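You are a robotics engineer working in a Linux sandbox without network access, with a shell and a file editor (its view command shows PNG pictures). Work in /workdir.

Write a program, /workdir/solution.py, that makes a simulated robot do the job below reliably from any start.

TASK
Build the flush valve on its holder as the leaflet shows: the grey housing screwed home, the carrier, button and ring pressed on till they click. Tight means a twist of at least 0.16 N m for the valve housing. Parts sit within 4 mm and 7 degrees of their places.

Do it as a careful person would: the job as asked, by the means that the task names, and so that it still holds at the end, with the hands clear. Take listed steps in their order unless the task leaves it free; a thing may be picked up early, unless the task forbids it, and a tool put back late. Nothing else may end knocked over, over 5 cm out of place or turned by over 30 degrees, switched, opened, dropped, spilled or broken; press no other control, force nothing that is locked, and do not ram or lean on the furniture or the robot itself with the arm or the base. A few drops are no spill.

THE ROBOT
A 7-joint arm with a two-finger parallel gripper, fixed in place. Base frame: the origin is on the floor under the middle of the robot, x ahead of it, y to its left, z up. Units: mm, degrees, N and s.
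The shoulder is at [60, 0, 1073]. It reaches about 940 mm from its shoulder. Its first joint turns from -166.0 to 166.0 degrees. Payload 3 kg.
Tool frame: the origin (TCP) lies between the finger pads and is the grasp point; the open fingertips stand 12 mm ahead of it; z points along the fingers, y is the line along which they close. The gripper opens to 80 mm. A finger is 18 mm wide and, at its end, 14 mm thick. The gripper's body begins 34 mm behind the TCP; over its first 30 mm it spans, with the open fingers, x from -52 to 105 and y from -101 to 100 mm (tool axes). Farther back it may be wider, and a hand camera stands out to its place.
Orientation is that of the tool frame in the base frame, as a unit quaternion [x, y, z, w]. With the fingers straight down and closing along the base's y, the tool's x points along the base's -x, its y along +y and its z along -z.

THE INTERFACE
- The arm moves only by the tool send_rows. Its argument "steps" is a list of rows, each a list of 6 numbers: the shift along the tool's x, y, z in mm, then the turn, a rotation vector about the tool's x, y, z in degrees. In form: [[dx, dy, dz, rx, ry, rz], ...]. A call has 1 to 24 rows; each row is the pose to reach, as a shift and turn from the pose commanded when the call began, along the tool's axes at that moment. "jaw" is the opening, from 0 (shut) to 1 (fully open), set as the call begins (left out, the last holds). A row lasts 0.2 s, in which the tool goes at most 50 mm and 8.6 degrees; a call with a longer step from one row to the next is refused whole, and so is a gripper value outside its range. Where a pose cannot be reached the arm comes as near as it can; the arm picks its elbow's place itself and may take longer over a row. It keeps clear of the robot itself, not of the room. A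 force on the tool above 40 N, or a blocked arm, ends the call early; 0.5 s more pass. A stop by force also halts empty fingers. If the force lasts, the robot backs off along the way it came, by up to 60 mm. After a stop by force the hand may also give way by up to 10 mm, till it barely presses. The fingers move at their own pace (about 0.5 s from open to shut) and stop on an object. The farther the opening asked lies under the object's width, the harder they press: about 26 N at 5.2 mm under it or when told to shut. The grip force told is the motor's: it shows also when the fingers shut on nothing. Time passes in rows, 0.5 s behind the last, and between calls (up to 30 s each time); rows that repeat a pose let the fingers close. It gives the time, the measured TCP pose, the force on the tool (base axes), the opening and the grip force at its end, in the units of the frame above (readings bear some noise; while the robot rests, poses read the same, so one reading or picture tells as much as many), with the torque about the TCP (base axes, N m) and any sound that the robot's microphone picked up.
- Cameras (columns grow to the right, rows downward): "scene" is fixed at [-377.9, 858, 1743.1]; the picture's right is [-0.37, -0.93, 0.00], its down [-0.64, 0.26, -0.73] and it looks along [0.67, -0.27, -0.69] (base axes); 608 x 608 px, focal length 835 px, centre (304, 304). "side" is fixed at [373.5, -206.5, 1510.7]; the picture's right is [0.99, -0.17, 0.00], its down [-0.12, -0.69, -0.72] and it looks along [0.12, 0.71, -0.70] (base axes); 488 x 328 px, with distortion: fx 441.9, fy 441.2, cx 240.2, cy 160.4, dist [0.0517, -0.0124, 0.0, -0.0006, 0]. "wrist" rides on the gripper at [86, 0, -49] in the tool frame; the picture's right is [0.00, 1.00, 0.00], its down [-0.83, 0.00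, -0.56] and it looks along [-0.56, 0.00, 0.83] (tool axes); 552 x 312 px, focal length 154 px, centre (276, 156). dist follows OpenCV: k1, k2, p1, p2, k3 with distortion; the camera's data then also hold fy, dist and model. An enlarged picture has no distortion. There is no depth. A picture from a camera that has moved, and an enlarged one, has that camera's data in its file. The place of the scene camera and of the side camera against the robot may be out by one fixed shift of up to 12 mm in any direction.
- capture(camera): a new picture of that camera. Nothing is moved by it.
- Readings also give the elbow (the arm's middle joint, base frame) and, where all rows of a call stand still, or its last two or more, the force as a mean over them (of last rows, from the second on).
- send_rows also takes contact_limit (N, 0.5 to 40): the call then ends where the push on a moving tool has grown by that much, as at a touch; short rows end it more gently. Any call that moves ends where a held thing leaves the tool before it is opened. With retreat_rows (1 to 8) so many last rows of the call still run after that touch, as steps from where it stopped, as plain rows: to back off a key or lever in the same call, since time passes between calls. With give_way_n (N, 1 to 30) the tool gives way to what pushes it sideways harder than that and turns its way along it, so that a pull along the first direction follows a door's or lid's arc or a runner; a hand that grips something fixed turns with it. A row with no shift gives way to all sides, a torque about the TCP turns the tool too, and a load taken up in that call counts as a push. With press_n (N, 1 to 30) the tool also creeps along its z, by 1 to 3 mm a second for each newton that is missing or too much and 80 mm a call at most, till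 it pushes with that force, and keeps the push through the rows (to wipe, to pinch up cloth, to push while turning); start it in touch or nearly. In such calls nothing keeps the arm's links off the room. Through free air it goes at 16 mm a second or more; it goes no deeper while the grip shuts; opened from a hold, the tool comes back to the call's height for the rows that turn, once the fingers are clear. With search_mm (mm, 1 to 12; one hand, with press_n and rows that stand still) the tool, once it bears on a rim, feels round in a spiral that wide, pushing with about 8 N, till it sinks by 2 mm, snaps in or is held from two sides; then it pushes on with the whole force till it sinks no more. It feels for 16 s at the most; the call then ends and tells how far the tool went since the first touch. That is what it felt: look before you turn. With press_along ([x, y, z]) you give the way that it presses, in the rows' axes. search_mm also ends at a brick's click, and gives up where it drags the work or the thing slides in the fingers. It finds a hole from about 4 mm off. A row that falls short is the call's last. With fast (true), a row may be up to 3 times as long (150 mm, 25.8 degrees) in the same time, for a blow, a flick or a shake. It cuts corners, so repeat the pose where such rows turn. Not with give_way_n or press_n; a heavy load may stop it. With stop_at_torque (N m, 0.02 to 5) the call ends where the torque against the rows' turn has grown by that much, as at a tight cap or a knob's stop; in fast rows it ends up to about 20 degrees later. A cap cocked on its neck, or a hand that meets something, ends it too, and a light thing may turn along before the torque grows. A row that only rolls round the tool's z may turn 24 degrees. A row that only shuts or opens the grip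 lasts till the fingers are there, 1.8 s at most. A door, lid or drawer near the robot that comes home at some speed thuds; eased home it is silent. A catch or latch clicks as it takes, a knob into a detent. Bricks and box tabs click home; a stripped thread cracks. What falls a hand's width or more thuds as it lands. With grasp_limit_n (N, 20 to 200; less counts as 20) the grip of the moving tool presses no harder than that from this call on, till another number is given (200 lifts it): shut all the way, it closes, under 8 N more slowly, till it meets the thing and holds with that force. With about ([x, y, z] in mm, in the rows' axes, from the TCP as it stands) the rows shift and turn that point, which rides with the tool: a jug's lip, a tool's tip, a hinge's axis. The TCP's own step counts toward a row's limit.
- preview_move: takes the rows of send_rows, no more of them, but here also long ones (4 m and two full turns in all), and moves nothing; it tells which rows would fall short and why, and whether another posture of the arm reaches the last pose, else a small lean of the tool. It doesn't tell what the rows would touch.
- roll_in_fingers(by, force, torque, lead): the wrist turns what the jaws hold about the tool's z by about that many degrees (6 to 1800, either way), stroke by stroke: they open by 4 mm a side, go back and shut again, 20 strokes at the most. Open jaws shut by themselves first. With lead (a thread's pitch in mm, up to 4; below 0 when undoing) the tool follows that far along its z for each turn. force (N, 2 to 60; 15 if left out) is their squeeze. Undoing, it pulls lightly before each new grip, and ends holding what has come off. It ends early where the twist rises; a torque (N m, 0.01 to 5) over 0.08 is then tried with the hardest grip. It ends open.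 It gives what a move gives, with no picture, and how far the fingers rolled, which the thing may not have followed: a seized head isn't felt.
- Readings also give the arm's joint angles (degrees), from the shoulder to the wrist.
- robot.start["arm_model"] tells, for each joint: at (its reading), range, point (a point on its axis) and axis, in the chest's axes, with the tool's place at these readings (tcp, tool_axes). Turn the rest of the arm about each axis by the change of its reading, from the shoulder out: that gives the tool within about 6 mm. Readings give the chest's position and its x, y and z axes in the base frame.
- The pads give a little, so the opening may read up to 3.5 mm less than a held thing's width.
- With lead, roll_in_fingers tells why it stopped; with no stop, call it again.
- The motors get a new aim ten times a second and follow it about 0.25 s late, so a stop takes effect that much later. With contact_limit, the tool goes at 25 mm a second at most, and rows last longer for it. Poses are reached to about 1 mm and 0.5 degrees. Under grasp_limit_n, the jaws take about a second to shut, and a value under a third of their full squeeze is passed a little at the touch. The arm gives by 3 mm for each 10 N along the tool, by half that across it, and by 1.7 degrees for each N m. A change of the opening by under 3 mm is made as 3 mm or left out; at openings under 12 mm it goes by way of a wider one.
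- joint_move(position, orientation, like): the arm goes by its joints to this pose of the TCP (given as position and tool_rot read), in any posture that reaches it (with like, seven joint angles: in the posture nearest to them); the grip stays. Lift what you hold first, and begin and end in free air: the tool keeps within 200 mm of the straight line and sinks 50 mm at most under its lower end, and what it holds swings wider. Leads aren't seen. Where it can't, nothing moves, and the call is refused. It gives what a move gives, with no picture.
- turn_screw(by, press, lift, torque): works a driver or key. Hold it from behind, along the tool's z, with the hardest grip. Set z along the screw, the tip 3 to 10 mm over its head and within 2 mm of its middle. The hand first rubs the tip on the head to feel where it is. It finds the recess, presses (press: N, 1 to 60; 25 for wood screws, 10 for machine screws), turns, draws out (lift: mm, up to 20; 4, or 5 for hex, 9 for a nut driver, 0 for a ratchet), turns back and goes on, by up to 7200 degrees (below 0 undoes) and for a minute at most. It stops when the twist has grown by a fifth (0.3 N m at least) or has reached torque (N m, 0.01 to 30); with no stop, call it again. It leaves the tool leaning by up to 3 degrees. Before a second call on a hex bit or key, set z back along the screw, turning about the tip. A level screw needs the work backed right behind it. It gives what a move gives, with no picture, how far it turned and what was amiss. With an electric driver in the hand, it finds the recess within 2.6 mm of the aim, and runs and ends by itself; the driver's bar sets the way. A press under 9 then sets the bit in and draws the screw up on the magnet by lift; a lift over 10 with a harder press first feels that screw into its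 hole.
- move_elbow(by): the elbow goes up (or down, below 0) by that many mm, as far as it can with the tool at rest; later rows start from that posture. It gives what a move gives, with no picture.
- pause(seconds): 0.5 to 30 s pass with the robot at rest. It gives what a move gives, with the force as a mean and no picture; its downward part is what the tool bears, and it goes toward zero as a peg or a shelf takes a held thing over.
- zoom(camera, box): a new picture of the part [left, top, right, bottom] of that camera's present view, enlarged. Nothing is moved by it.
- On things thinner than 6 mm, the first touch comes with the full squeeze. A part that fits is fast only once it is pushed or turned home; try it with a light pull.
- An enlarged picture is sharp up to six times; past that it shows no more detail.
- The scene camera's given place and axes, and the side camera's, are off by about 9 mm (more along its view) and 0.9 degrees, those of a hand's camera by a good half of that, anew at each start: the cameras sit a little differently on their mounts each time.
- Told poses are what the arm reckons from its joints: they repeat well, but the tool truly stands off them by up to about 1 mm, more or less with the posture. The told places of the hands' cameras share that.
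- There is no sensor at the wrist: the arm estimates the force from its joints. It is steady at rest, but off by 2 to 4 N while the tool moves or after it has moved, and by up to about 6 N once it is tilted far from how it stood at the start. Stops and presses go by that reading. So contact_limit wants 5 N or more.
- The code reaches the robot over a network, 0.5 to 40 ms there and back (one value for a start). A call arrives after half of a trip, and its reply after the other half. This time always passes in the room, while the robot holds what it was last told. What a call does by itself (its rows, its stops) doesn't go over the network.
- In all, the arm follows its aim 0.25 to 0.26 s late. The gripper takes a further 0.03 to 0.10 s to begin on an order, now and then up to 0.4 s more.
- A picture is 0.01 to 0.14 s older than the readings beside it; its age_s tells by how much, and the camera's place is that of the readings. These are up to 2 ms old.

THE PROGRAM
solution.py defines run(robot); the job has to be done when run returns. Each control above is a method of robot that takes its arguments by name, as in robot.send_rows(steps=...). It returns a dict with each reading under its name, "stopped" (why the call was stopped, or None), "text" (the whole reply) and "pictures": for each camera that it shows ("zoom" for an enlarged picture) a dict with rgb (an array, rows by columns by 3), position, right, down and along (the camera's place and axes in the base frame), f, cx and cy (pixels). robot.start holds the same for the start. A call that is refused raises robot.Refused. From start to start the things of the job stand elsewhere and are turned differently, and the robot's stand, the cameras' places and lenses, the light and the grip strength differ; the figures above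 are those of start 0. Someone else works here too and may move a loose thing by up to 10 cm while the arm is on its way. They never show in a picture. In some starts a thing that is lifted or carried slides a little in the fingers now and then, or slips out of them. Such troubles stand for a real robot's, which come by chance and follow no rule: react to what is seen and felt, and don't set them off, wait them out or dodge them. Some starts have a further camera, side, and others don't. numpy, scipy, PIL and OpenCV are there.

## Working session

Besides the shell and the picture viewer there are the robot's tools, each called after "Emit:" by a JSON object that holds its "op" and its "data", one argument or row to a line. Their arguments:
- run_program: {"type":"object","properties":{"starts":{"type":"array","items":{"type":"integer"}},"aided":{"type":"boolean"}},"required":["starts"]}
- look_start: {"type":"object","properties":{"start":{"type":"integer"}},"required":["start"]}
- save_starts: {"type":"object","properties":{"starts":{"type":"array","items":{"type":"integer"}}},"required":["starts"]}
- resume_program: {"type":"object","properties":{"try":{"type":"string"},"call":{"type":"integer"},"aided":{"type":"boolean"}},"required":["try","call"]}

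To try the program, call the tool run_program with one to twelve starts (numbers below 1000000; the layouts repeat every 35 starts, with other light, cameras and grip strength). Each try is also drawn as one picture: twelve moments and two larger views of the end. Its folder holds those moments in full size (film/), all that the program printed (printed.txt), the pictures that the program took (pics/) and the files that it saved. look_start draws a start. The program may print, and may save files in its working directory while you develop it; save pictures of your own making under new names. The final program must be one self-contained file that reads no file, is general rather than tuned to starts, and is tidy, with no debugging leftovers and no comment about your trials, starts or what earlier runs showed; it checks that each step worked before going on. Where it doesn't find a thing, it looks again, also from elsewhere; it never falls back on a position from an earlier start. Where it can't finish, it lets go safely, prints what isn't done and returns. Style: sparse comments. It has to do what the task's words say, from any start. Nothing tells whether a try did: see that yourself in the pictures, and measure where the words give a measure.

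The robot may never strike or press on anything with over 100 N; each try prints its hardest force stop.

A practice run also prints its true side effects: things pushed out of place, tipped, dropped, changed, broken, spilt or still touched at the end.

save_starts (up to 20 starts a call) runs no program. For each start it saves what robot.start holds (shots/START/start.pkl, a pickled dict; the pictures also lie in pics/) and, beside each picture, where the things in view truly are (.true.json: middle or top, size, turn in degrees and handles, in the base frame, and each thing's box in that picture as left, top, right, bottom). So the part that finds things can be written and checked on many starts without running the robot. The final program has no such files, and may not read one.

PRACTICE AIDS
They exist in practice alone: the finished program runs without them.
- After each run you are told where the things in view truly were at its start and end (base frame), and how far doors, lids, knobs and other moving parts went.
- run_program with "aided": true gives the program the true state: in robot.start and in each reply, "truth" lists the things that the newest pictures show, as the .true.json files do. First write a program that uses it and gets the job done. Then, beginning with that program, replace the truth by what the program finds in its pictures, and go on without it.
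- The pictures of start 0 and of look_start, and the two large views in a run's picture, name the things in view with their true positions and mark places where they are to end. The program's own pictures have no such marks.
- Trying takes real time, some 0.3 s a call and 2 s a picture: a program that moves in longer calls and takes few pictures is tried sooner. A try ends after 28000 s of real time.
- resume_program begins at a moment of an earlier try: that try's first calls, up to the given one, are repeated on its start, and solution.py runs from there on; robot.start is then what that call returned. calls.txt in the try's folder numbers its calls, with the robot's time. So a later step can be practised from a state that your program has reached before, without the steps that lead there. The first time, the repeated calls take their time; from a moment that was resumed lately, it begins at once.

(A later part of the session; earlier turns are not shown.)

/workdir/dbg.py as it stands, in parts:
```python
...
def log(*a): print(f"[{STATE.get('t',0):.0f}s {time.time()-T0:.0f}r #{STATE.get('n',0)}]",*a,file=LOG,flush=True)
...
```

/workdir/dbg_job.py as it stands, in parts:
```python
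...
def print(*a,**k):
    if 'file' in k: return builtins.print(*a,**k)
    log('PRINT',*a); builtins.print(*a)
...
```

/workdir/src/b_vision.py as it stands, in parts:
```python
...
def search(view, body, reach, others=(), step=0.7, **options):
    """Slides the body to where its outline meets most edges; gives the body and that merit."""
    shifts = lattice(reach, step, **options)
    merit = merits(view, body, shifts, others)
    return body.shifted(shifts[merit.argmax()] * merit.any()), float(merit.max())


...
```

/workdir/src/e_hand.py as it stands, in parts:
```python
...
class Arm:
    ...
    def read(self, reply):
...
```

```bash
cd /workdir; grep -B6 -A4 "carrier slipped" runs/029_start19/log.txt | cut -c1-250; python3 - <<'E'
import glob,re
for f in sorted(glob.glob('runs/02[0-9]_start*/log.txt')):
    L=open(f).read().split('\n'); last=None
    for i,l in enumerate(L):
        if '] sight ' in l: last=l
        if 'slipped out' in l and not any('INDUCED' in x for x in L[i-3:i]):
            st=L[i-1] if '  ! ' in L[i-1] else ''
            nxt=[x for x in L[i:] if 'locate' in x and ' True ' in x][:1]
            t0=int(re.match(r'\[(\d+)s',last).group(1)); t1=int(re.match(r'\[(\d+)s',l).group(1))
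            print(f[5:-8],re.search(r'sight (\w+ \[.*?\])',last).group(1),'dt',t1-t0,'at',(re.search(r'! \w+ (\[.*?\])',st).group(1) if st else '?'),'->',re.findall(r'array\((.*?)\)',nxt[0]) if nxt else None)
E
```

```text
[788s 736r #653] inspect green 0.22493323315143243 0.97 [ -1.14   0.88 112.  ]
[796s 741r #660] sight carrier [178.88 516.87 757.8 ] moved [ 0.89 -0.32  0.  ] 0.89
[800s 744r #664] sight carrier [179.04 516.92 757.8 ] moved [0.16 0.04 0.  ] 0.86
[808s 749r #673] check_load carrier [-0.15 -0.31 37.5 ] [  0.94   0.31 -57.29] 0.86 w 8.7
[808s 749r #673] grasp carrier direct True w 8.7 ff 29.0 tilt 0 [  74.3   22.6    2.5  131.    -2.5   26.5 -133.4]
[813s 754r #675]    ! send_rows [303.3, 473.7, 1009.3] [63.8, 1.3, -0.8, 126.7, -0.6, 51.6, -147.2] stopped in row 8: the held thing left the tool; the commanded pose is now the measured one {'heard': 'thud'}
[813s 754r #675] PRINT carrier: the carrier slipped out of the fingers
[814s 754r #676]    ! pause [303.3, 473.6, 1009.3] [63.8, 1.2, -0.8, 126.8, -0.7, 51.5, -147.1]  {'heard': 'thud, thud, thud'}
[819s 761r #685] inspect carrier None 0.35 
[835s 789r #699] locate carrier [332.93 473.53 941.  ] False (3, 0.28, array([332.79, 458.9 , 936.62]), array([ 0.9 ,  0.44, -0.06]))
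[875s 837r #727] locate carrier [273.  525.3 759.2] False (3, 0.23, array([281.09, 521.01, 766.34]), array([-0.69,  0.71,  0.17]))
020_start4 blue [153.39 836.14 759.95] dt 10 at [153.8, 835.3, 939.9] -> None
022_start35 pipe [202.49 628.06 814.9 ] dt 7 at ? -> None
023_start36 ring [686.07 335.63 746.45] dt 8 at [689.0, 337.8, 904.0] -> ['[690.73, 339.79, 746.44]', '[-0., -0.,  1.]']
024_start13 seal [149.28 586.47 743.98] dt 11 at [249.9, 571.8, 913.8] -> ['[219.4 , 572.28, 743.92]', '[-0., -0.,  1.]']
024_start13 housing [564.34 422.78 769.81] dt 8 at ? -> ['[574.96, 440.26, 769.72]', '[-0.51, -0.86,  0.01]']
024_start15 ring [789.59 334.23 746.23] dt 10 at [788.8, 333.7, 915.4] -> ['[788.85, 332.1 , 746.2 ]', '[0., 0., 1.]']
024_start15 ring [788.72 331.96 746.2 ] dt 13 at [724.7, 230.0, 914.1] -> ['[722.57, 223.07, 746.31]', '[0., 0., 1.]']
024_start15 pipe [301.92 598.18 814.73] dt 11 at [398.2, 567.9, 948.9] -> ['[366.28, 579.47, 813.64]', '[0., 0., 1.]']
024_start4 blue [153.28 836.49 759.74] dt 7 at [153.7, 835.7, 822.5] -> ['[154.64, 834.97, 759.8 ]', '[-0., -0.,  1.]']
024_start5 blue [719.34 186.99 759.94] dt 8 at [719.6, 186.8, 821.3] -> ['[760.77, 178.7 , 763.1 ]', '[-0.98,  0.2 ,  0.  ]']
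025_start18 pipe [798.71 268.35 756.12] dt 7 at ? -> ['[800.91, 267.81, 756.26]', '[ 1.  ,  0.02, -0.06]']
025_start18 ring [ 722.75 -138.71  745.61] dt 11 at [716.1, -4.5, 979.4] -> ['[715.9 , -41.43, 745.74]', '[-0., -0.,  1.]']
025_start19 seal [204.79 655.04 744.85] dt 14 at [332.5, 472.5, 913.6] -> ['[ 84.44, 612.32, 757.66]', '[-0.52, -0.85, -0.05]']
025_start19 pipe [ -5.59 745.61 815.85] dt 10 at [161.2, 674.6, 960.2] -> ['[ 84.44, 612.32, 757.66]', '[-0.52, -0.85, -0.05]']
025_start19 pipe [650.28 123.8  815.85] dt 6 at [651.6, 124.0, 912.8] -> ['[652.17, 122.9 , 815.48]', '[0., 0., 1.]']
025_start19 carrier [179.51 516.7  757.65] dt 12 at [215.7, 461.9, 985.5] -> ['[161.54, 467.46, 757.94]', '[0., 0., 1.]']
025_start19 ring [539.02 293.82 747.36] dt 10 at [541.5, 296.8, 903.6] -> ['[560.3 , 322.99, 747.3 ]', '[ 0., -0.,  1.]']
029_start16 blue [250.71 814.11 760.14] dt 18 at [601.0, 396.6, 887.0] -> ['[548.34, 358.61, 763.27]', '[0.39, 0.92, 0.02]']
029_start17 button [536.08 323.66 749.27] dt 11 at [535.4, 322.9, 920.3] -> ['[522.66, 316.33, 749.09]', '[-0., -0.,  1.]']
029_start19 seal [205.32 655.6  745.  ] dt 12 at [293.5, 554.3, 917.7] -> ['[277.77, 575.46, 744.66]', '[-0., -0.,  1.]']
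029_start19 carrier [179.04 516.92 757.8 ] dt 13 at [303.3, 473.7, 1009.3] -> None
029_start47 seal [420.34 655.14 743.55] dt 8 at [420.8, 654.4, 907.2] -> ['[423.37, 659.53, 743.38]', '[-0., -0.,  1.]']
029_start47 pipe [543.35 645.81 814.55] dt 8 at ? -> ['[539.67, 653.03, 811.86]', '[-0., -0.,  1.]']
```

```bash
cd /workdir && for s in 16 17 19 4 3 47 49 45; do grep -A2 -E "check_load housing \[-7" runs/029_start$s/log.txt | grep lower | tail -1 | sed 's/.*lower//' | awk '{n=NF; printf "%s ... ", $1; for(i=n-14;i<=n;i++) printf "%s ", $i; print ""}'; grep housing_height runs/029_start$s/log.txt | awk '{printf "%s ", $5}'; echo; done
```

```text
837.1:1 ... 780.6:3 778.5:1 777.1:1 775.4:1 775.4:4 775.4:9 775.4:6 drift [0.7 0.1] F [-2.07 -4.31 6.4 ] 
4.24 3.74 3.56 3.04 2.5 2.26 2.1 1.42 1.38 0.56 0.29 0.22 0.36 
3.79 3.64 3.3 2.79 2.36 1.9 1.47 1.24 0.77 0.55 0.03 0.08 -0.13 
837.9:-2 ... 781.3:-0 778.6:-0 777.8:0 777.0:-1 775.7:2 775.7:5 775.7:5 drift [-0.6 1.2] F [0.39 2.28 4.6 ] 
4.76 4.13 3.77 3.41 2.91 2.64 2.25 2.02 1.54 1.28 0.81 0.59 0.69 
836.5:3 ... 779.7:3 777.8:3 776.8:3 775.2:3 773.9:4 773.9:10 773.9:7 drift [ 0.3 -0.4] F [-2.51 -7.02 7.19] 
4.27 3.81 3.32 3.14 2.7 2.25 1.96 1.32 0.92 0.56 0.4 0.14 0.28 
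837.3:-2 ... 789.3:-0 787.8:-2 786.3:-1 784.1:-1 783.4:-1 782.7:1 781.8:3 781.7:2 drift [-1.2 -0.5] F [3.46 2.38 2.35] 
4.64 4.42 3.94 3.68 3.74 3.31 2.88 2.77 2.4 2.08 1.98 1.51 1.4 0.88 0.73 0.5 0.48 
836.1:0 ... 786.8:1 785.3:1 783.7:1 782.1:0 780.9:1 780.1:5 780.1:4 drift [0. 1.4] F [-0.9 -1.77 4.4 ] 
4.75 4.13 3.66 3.26 2.82 2.61 2.43 1.84 1.38 1.07 0.62 0.74 0.73 0.65 
836.0:3 ... 780.1:5 778.9:6 777.5:6 776.1:6 774.8:6 774.8:11 774.8:9 drift [-0.5 -0.1] F [ 0.26 -2.06 8.64] 
4.9 4.21 4.02 3.74 3.33 2.95 2.43 2.11 1.77 1.29 0.94 0.81 1.23 0.63 0.96 
836.2:-2 ... 807.0:-1 805.2:-1 803.8:-1 802.3:-1 800.6:-1 799.4:-0 798.5:2 798.4:1 drift [0.1 0.1] F [0.85 0.38 0.88] 
4.71 4.38 4.12 3.57 3.5 2.95 2.44 2.19 1.67 1.51 1.05 0.91 0.92 
```

```bash
cd /workdir && ls && wc -l src/*.py && cat mk.sh && cat src/a_base.py src/d_arm.py src/e_hand.py
```

```text
__pycache__
dbg.py
dbg_drop.py
dbg_job.py
dev.py
ed.py
exp1.py
exp10.py
exp11.py
exp12.py
exp2.py
exp20.py
exp21.py
exp3.py
exp4.py
exp5.py
exp6.py
exp7.py
exp8.py
exp9.py
exp_common.py
lib0.py
mk.sh
mont.py
pics
runs
shots
showv.py
solution.py
src
src_020
start0
t1.py
t10.py
t11.py
t12.py
t13.py
t14.py
t15.py
t16.py
t17.py
t18.py
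t19.py
t2.py
t20.py
t21.py
t22.py
t3.py
t4.py
t5.py
t6.py
t7.py
t8.py
t9.py
t_cal0.py
t_geo.py
truth20.pkl
v
   62 src/a_base.py
  298 src/b_vision.py
   36 src/c_parts.py
  283 src/c_survey.py
  145 src/d_arm.py
  189 src/e_hand.py
  226 src/f_look.py
  522 src/g_job.py
 1761 total
#!/bin/bash
if [ "$1" = final ]; then cat src/[a-g]_*.py > solution.py
elif [ "$1" = dev ]; then cat src/[a-g]_*.py dbg.py dbg_job.py > solution.py
elif [ "$1" = drop ]; then (cat src/[a-g]_*.py dbg.py dbg_job.py; echo "NDROP=$2"; cat dbg_drop.py) > solution.py
else cat src/[a-g]_*.py dbg.py dbg_job.py $1 > solution.py; fi
python3 -m py_compile solution.py; python3 -m pyflakes solution.py 2>/dev/null | grep -v redefinition
"""Builds the flush valve on its holder, guided by the wrist camera."""
from itertools import islice, product
from typing import NamedTuple

import cv2
import numpy as np
from scipy.optimize import least_squares
from scipy.spatial import cKDTree
from scipy.spatial.transform import Rotation

UP = np.array([0.0, 0.0, 1.0])


def vec(*xs):
    return np.array(xs, float)


def unit(v):
    return v / np.linalg.norm(v, axis=-1, keepdims=True)


def flat(v):
    return vec(v[0], v[1], 0.0)


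def turn(rotvec_deg):
    return Rotation.from_rotvec(rotvec_deg, degrees=True).as_matrix()


def heading(deg):
    return vec(np.cos(np.radians(deg)), np.sin(np.radians(deg)), 0.0)


def leaning(yaw, tilt):
    """The direction that leans from straight up toward yaw."""
    return np.sin(np.radians(tilt)) * heading(yaw) + np.cos(np.radians(tilt)) * UP


def bearing(v):
    return float(np.degrees(np.arctan2(v[1], v[0])))


def angle(a, b):
    return float(np.degrees(np.arccos(np.clip(unit(a) @ unit(b), -1, 1))))


def swing(a, b):
    """The shortest turn that takes direction a to direction b."""
    return turn(unit(np.cross(a, b) + 1e-9) * angle(a, b))


def across(axis):
    a = unit(np.cross(axis, UP if abs(axis[2]) < 0.7 else vec(0, 1, 0)))
    return a, np.cross(axis, a)


def hand(yaw, tilt=0.0):
    """Tool axes with the camera toward yaw; with tilt the fingers point that way and the camera rises."""
    s, c = np.sin(np.radians(tilt)), np.cos(np.radians(tilt))
    z, x = s * heading(yaw) - c * UP, c * heading(yaw) + s * UP
    return np.column_stack([x, np.cross(z, x), z])


# ---------------------------------------------------------------- the arm

class Chain:
    """The arm's kinematics, for many postures at once."""

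    def __init__(self, start):
        model = start['arm_model']
        chest, axes = vec(*start['chest position']), np.array(start['chest axes'], float).T
        self.at, (self.low, self.high) = vec(*model['at']), np.array(model['range'], float).T
        self.points = chest + np.array(model['point']) @ axes.T
        self.axes = unit(np.array(model['axis']) @ axes.T)
        self.tcp = chest + axes @ vec(*model['tcp'])
        self.tool = Rotation.from_quat(start['tool_rot']).as_matrix()
        self.cross = [np.cross(np.eye(3), a) for a in self.axes]
        self.shoulder = self.points[0]

    def forward(self, q):
        """Tool place and axes, and each joint's point and axis."""
        d = np.radians(q - self.at)[..., None, None]
        rot, shift = np.tile(np.eye(3), (len(q), 1, 1)), np.zeros((len(q), 3))
        points, axes = [], []
        for i, k in enumerate(self.cross):
            points.append(rot @ self.points[i] + shift)
            axes.append(rot @ self.axes[i])
            rot = rot @ (np.eye(3) + np.sin(d[:, i]) * k + (1 - np.cos(d[:, i])) * (k @ k))
            shift = points[-1] - rot @ self.points[i]
        return rot @ self.tcp + shift, rot @ self.tool, np.stack(points, 1), np.stack(axes, 1)

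    def margin(self, q):
        return np.minimum(q - self.low, self.high - q).min(-1)

    def solve(self, tcp, tool, q, rounds=40, ease=30.0):
        """Postures near q for the poses, with the elbow up and the joints off their ends; and which of them reach."""
        q = np.array(np.broadcast_to(q, (len(tcp), 7)), float)
        for k in range(rounds + 1):
            p, rot, points, axes = self.forward(q)
            miss = np.hstack([(tcp - p) / 300, Rotation.from_matrix(tool @ rot.transpose(0, 2, 1)).as_rotvec()])
            size = np.linalg.norm(miss, axis=1, keepdims=True)
            if k == rounds:
                return q, size[:, 0] < 0.004
            jac = np.concatenate([np.cross(axes, p[:, None] - points) / 300, axes], 2)
            inverse = jac @ np.linalg.inv(jac.transpose(0, 2, 1) @ jac + (0.05 * size[..., None] ** 2 + 1e-4) * np.eye(6))
            away = np.maximum(self.low + ease - q, 0) - np.maximum(q - self.high + ease, 0)
            away[:, 2:4] = q[:, 2:3] * (-0.4, 0)
            away = np.radians(away) * 0.5 * (k < rounds - 3)
            step = away + (inverse @ (miss - (away[:, None] @ jac)[:, 0])[..., None])[..., 0]
            step *= np.minimum(1, 0.4 / np.maximum(np.abs(step).max(1, keepdims=True), 1e-9))
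            q = np.clip(q + np.degrees(step), self.low + 1, self.high - 1)

    def balls(self, q):
        """Centres and radii of balls that cover the elbow, forearm and wrist."""
        tcp, tool, points, axes = self.forward(q)
        balls = [(points[:, 3] + out * axes[:, 3], 62) for out in (-55, 55)]
        balls += [(points[:, 4] - back * axes[:, 4] + out * axes[:, 5], radius) for back, out, radius in FOREARM]
        balls += [(tcp - back * tool[..., 2], radius) for back, radius in WRIST]
        return np.stack([centre for centre, _ in balls], 1), vec(*[radius for _, radius in balls])

    def seeds(self, tcp):
        toward = bearing(tcp - self.shoulder)
        return np.array([[toward - 0.8 * q3, 30, q3, 95, q5, 60, q7]
                         for q3 in (0, -35, 35) for q5 in (0, -85, 85) for q7 in (-160, -45, 70)], float)


FOREARM = [(384, 0, 62), (320, 0, 58), (260, 0, 58), (200, 35, 52), (140, 70, 42), (80, 85, 40), (0, 80, 54), (0, 0, 56)]
WRIST = [(135, 48), (165, 50), (200, 58), (245, 52)]
TALLEST = 165.0


def hand_boxes(opening, load=None):
    """Middles and half sizes of boxes in the tool frame: four for the fingers, then palm, camera, wrist and load."""
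    gap, boxes = opening / 2, []
    for s in (-1, 1):
        boxes += [((-9.5, s * gap, -10), (9.5, s * (gap + 15), 8)), ((-11, s * (gap + 3), -36), (11, s * (gap + 27), -8))]
    boxes += [((-27, -103, -110), (27, 103, -34)), ((-54, -20, -105), (110, 20, -34)), ((-34, -92, -155), (34, 0, -100))]
    if load is not None:
        boxes.append((load.skin.min(0), load.skin.max(0)))
    boxes = np.array(boxes, float)
    return boxes.mean(1), np.abs(boxes[:, 1] - boxes[:, 0]) / 2


def box_gap(points, boxes):
    out = np.maximum(np.abs(points[:, None] - boxes[0]) - boxes[1], 0)
    return np.sqrt((out * out).sum(-1).min())


class Room:
    """What stands on the table, and how clear of it the arm is. Below the height unexplored anything may stand."""

    def __init__(self, chain):
        self.chain = chain
        self.table = chain.shoulder[2] - 333
        self.fixed, self.loose, self.built = [], {}, {}
        self.unexplored = TALLEST

    def bodies(self, *without):
        return [body for body in (*self.loose.values(), *self.built.values()) if body.name not in without]

    def cloud(self, *without):
        return np.vstack([np.zeros((1, 3)), *self.fixed, *[body.skin for body in self.bodies(*without)]])

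    def hand_gaps(self, tcp, tool, boxes, cloud):
        middles, halves = boxes
        gaps = tcp[:, 2:] + tool[:, 2] @ middles.T - np.abs(tool[:, 2]) @ halves.T - self.table - self.unexplored
        gaps[:, :4] += 20 * (self.unexplored == 0)
        gaps = gaps.min(1)
        tree = cKDTree(cloud)
        for i, near in enumerate(tree.query_ball_point(tcp - 50 * tool[..., 2], 200)):
            if near:
                gaps[i] = min(gaps[i], box_gap((cloud[near] - tcp[i]) @ tool[i], boxes))
        return gaps

    def arm_gaps(self, q, cloud):
        centres, radii = self.chain.balls(q)
        gaps = np.minimum(cKDTree(cloud).query(centres)[0], centres[..., 2] - self.table - self.unexplored)
        return (gaps - radii).min(1) - 6

    def gaps(self, q, boxes, cloud):
        return np.minimum(self.hand_gaps(*self.chain.forward(q)[:2], boxes, cloud), self.arm_gaps(q, cloud))

    def choose(self, options, boxes, cloud, now):
        """Of options (cost, poses to pass in turn, ...) the best that is reachable and clear.

        Gives it with the posture for its first pose, or None."""
        chain = self.chain
        tcp, tool = (np.array([[pose[k] for pose in option[1]] for option in options]) for k in (0, 1))
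        gap = self.hand_gaps(tcp.reshape(-1, 3), tool.reshape(-1, 3, 3), boxes, cloud).reshape(len(options), -1).min(1)
        hope = np.minimum(gap, 20) - [option[0] for option in options]
        order = [i for i in np.argsort(-hope) if gap[i] > 5]
        best, best_merit = None, -np.inf
        while order and hope[order[0]] - 3 > best_merit:
            batch, order = order[:16], order[16:]
            q = np.vstack([chain.seeds(tcp[i, -1]) for i in batch])
            index = np.repeat(batch, len(q) // len(batch))
            strain = np.zeros(len(q))
            for k in reversed(range(tcp.shape[1])):
                q, reached = chain.solve(tcp[index, k], tool[index, k], q)
                clear = self.arm_gaps(q, cloud)
                short = np.column_stack([25 - chain.margin(q), 20 - clear, (25 - q[:, 5]) / 2, (50 - q[:, 3]) / 2])
                strain = np.maximum(strain, np.maximum(short, 0).sum(1) + 0.12 * np.abs(q[:, 2]))
                strain[~reached | (clear < 4) | (chain.margin(q) < 3) | (q[:, 3] < 30)] = np.inf
            merit = hope[index] - strain - 0.02 * np.abs(q - now).max(1)
            if merit.max() > best_merit:
                best, best_merit = (options[index[merit.argmax()]], q[merit.argmax()]), merit.max()
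        return best


class Mishap(Exception):
    """Something went wrong that looking and trying again may mend."""


def line(p0, r0, p1, r1, step):
    w = Rotation.from_matrix(r0.T @ r1).as_rotvec(degrees=True)
    n = int(max(1, np.ceil(np.linalg.norm(p1 - p0) / step), np.ceil(np.linalg.norm(w) / 7)))
    return [(p0 + (p1 - p0) * k / n, r0 @ turn(w * k / n)) for k in range(1, n + 1)]


class Arm:
    """Moves, readings and pictures. load is the held part, in the tool frame."""

    def __init__(self, robot):
        self.robot, self.chain = robot, Chain(robot.start)
        self.room = Room(self.chain)
        self.mount = np.zeros(6)
        self.load, self.grip, self.clicks = None, 0.0, 0
        self.read(robot.start)

    def read(self, reply):
        self.tcp, self.axes = vec(*reply['position']), Rotation.from_quat(reply['tool_rot']).as_matrix()
        self.q, self.width, self.squeeze = vec(*reply['joint angles']), reply['width'], reply['finger_force']
        self.force = vec(*reply.get('mean force', reply['force']))
        self.clicks += str(reply.get('heard', '')).count('snap')
        self.stopped = reply['stopped']
        if self.load is not None and (self.width < self.grip - 5 or 'left the tool' in (self.stopped or '')):
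            name, self.load = self.load.name, None
            raise Mishap(f'the {LABELS[name]} slipped out of the fingers')
        return self.stopped

    @property
    def held(self):
        return self.load.moved(self.tcp, self.axes)

    def send(self, rows, **options):
        return self.read(self.robot.send_rows(steps=[[float(x) for x in row] for row in rows], **options))

    def follow(self, poses, **options):
        """Goes through the poses, a row each; gives why it stopped, or None."""
        for i in range(0, len(poses), 24):
            rows = [[*self.axes.T @ (p - self.tcp), *Rotation.from_matrix(self.axes.T @ r).as_rotvec(degrees=True)]
                    for p, r in poses[i:i + 24]]
            if self.send(rows, **options):
                return self.stopped
        return None

    def move(self, tcp, axes=None, step=25.0, **options):
        """A straight move that is to meet nothing."""
        if self.follow(line(self.tcp, self.axes, tcp, self.axes if axes is None else axes, step), **options):
            raise Mishap(f'a move was cut short: {self.stopped}')

    def settle(self, tcp, axes):
        """Moves to the pose and takes out what error is left."""
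        for _ in range(4):
            self.move(tcp, axes)
            if np.linalg.norm(self.tcp - tcp) < 0.35:
                break

    def nudge(self, shift):
        return self.send([[*self.axes.T @ shift, 0, 0, 0]] * 3)

    def rest(self):
        self.read(self.robot.pause(seconds=0.5))

    def jaws(self, opening, **options):
        self.load = None
        self.send([[0] * 6] * 2, jaw=float(np.clip(opening / 80, 0, 1)), **options)

    def shut(self, body, **options):
        self.jaws(0, **options)
        self.rest()
        self.load, self.grip = body.seen_from(self.tcp, self.axes), self.width

    def span(self, a, b):
        """Postures from a to b, a row apart."""
        fine = np.linspace(a, b, 60)
        tcp, tool = self.chain.forward(fine)[:2]
        turns = np.degrees(Rotation.from_matrix(tool[1:] @ tool[:-1].transpose(0, 2, 1)).magnitude())
        steps = np.linalg.norm(np.diff(tcp, axis=0), axis=1) / (40 if self.load is None else 22)
        rows = np.r_[0, np.cumsum(np.maximum(np.maximum(steps, turns / 7), np.abs(b - a).max() / 59 / 8) + 1e-9)]
        return a + (b - a) * np.interp(np.linspace(0, rows[-1], int(rows[-1]) + 2), rows, np.linspace(0, 1, 60))[:, None]

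    def route(self, goal):
        """Postures up, across and down to the goal, no higher than it takes to clear everything."""
        boxes, cloud = hand_boxes(self.width, self.load), self.room.cloud()
        ends = np.array([self.q, goal])
        tcp, tool = self.chain.forward(ends)[:2]
        least = np.minimum(self.room.gaps(ends, boxes, cloud) - 3, 6)
        routes = []
        tallest = max([self.room.table, *[body.skin[:, 2].max() for body in self.room.loose.values()]])
        for height in np.arange(max(tcp[:, 2].min(), tallest + 25), self.room.table + 520, 25):
            for inward in (0.0, 0.5):
                rise = np.maximum(height - tcp[:, 2:], 0)
                aside = inward * rise * unit((self.chain.shoulder - tcp) * (1, 1, 0))
                high = self.chain.solve(tcp + rise * UP + aside, tool, ends, rounds=20)[0]
                legs = [self.span(self.q, high[0]), self.span(*high), self.span(high[1], goal)]
                up, over, down = (self.room.gaps(leg, boxes, cloud).min() for leg in legs)
                routes.append((min(up - least[0], over - 28, down - least[1]), legs))
                if routes[-1][0] > 0:
                    break
            if routes[-1][0] > 0:
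                break
        spare, legs = max(routes, key=lambda route: route[0])
        if spare < -3:
            raise Mishap('there is no clear way for the arm')
        return legs

    def travel(self, goal):
        """Rows leave the elbow to the arm, so on the way across its posture is set right every few rows."""
        for stride in (12, 4, 2):
            up, over, down = self.route(goal)
            self.trace(up)
            try:
                for i in range(0, len(over) - 1, stride):
                    self.trace(over[i:i + stride + 1], exact=True)
            except self.robot.Refused:
                continue
            return self.trace(down)
        raise Mishap('the arm finds no way there')

    def trace(self, path, exact=False):
        """Takes the tool along a path of postures; with exact, the elbow too is brought to the last one."""
        if np.abs(path[-1] - path[0]).max() < 0.3:
            return
        tcp, tool = self.chain.forward(path)[:2]
        poses = line(self.tcp, self.axes, tcp[1], tool[1], 45) + list(zip(tcp[2:], tool[2:]))
        if not self.follow(poses) and exact and np.abs(self.q - path[-1]).max() > 12:
            self.read(self.robot.joint_move(position=tcp[-1].tolist(), like=path[-1].tolist(),
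                                            orientation=Rotation.from_matrix(tool[-1]).as_quat().tolist()))
        if self.stopped:
            raise Mishap(f'a move was cut short: {self.stopped}')

    def go(self, options, opening=None, without=()):
        """Travels to the first pose of the best option, and gives that option."""
        opening = self.width if opening is None else opening
        choice = self.room.choose(options, hand_boxes(opening), self.room.cloud(*without), self.q)
        if choice is None:
            raise Mishap('no pose there is within reach and clear')
        if self.load is None and abs(opening - self.width) > 3:
            self.rise_clear(opening)
            self.jaws(opening)
        self.travel(choice[1])
        return choice[0]

    def rise_clear(self, opening):
        """Rises till the fingers have room to go to that opening."""
        lifts = np.arange(0, 200, 10)[:, None] * UP
        tools = np.tile(self.axes, (len(lifts), 1, 1))
        gaps = np.min([self.room.hand_gaps(self.tcp + lifts, tools, hand_boxes(width), self.room.cloud())
                       for width in np.linspace(self.width, opening, 3)], 0)
        if gaps[0] < 5:
            self.move(self.tcp + lifts[np.argmax(gaps > 5)])

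    def view(self, picture):
        told = np.column_stack([picture['right'], picture['down'], picture['along']]) @ EYE_AXES.T
        axes = Rotation.from_matrix([told, self.axes]).mean().as_matrix()
        return View(picture, (self.tcp + picture['position'] - axes @ EYE) / 2, axes, self.width, self.mount)

    def capture(self):
        self.rest()
        return self.robot.capture(camera='wrist')['pictures']['wrist']

    def zoom(self, box):
        return self.robot.zoom(camera='wrist', box=[int(round(x)) for x in box])['pictures']['zoom']

    def close_up(self, body, margin, low=0.0, high=None):
        """The wrist camera's view, enlarged on the body, or on its axis between two heights."""
        whole = self.view(self.robot.start['pictures']['wrist'])
        whole.tcp, whole.axes = self.tcp, self.axes
        hull = hoops([(body.shape.radius + margin, h) for h in (low, high or body.shape.height)], 12)
        uv = np.clip(whole.project(body.placed(hull)), 0, whole.size)
        half = whole.size * np.clip((np.ptp(uv, axis=0) / whole.size).max() + 0.02, 1 / 6, 0.999) / 2
        middle = np.clip((uv.min(0) + uv.max(0)) / 2, half, whole.size - half)
        return self.view(self.zoom([*(middle - half), *(middle + half)]))

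    def panorama(self):
        """The whole view at three times the size, put together from enlarged pictures ahead of the fingers."""
        whole = self.capture()
        rows, cols = whole['rgb'].shape[:2]
        rgb = cv2.resize(whole['rgb'], None, fx=3, fy=3, interpolation=cv2.INTER_CUBIC)
        for top in (0, rows):
            for left in (0, cols, 2 * cols):
                tile = self.zoom(vec(left, top, left + cols, top + rows) / 3)['rgb']
                patch = rgb[top:top + rows, left:left + cols]
                patch[:] = np.clip(cv2.resize(tile, (cols, rows)) * (patch.mean((0, 1)) / tile.mean((0, 1))), 0, 255)
        return self.view({**whole, 'rgb': rgb, **{key: 3 * whole[key] for key in ('f', 'cx', 'cy')}})
```

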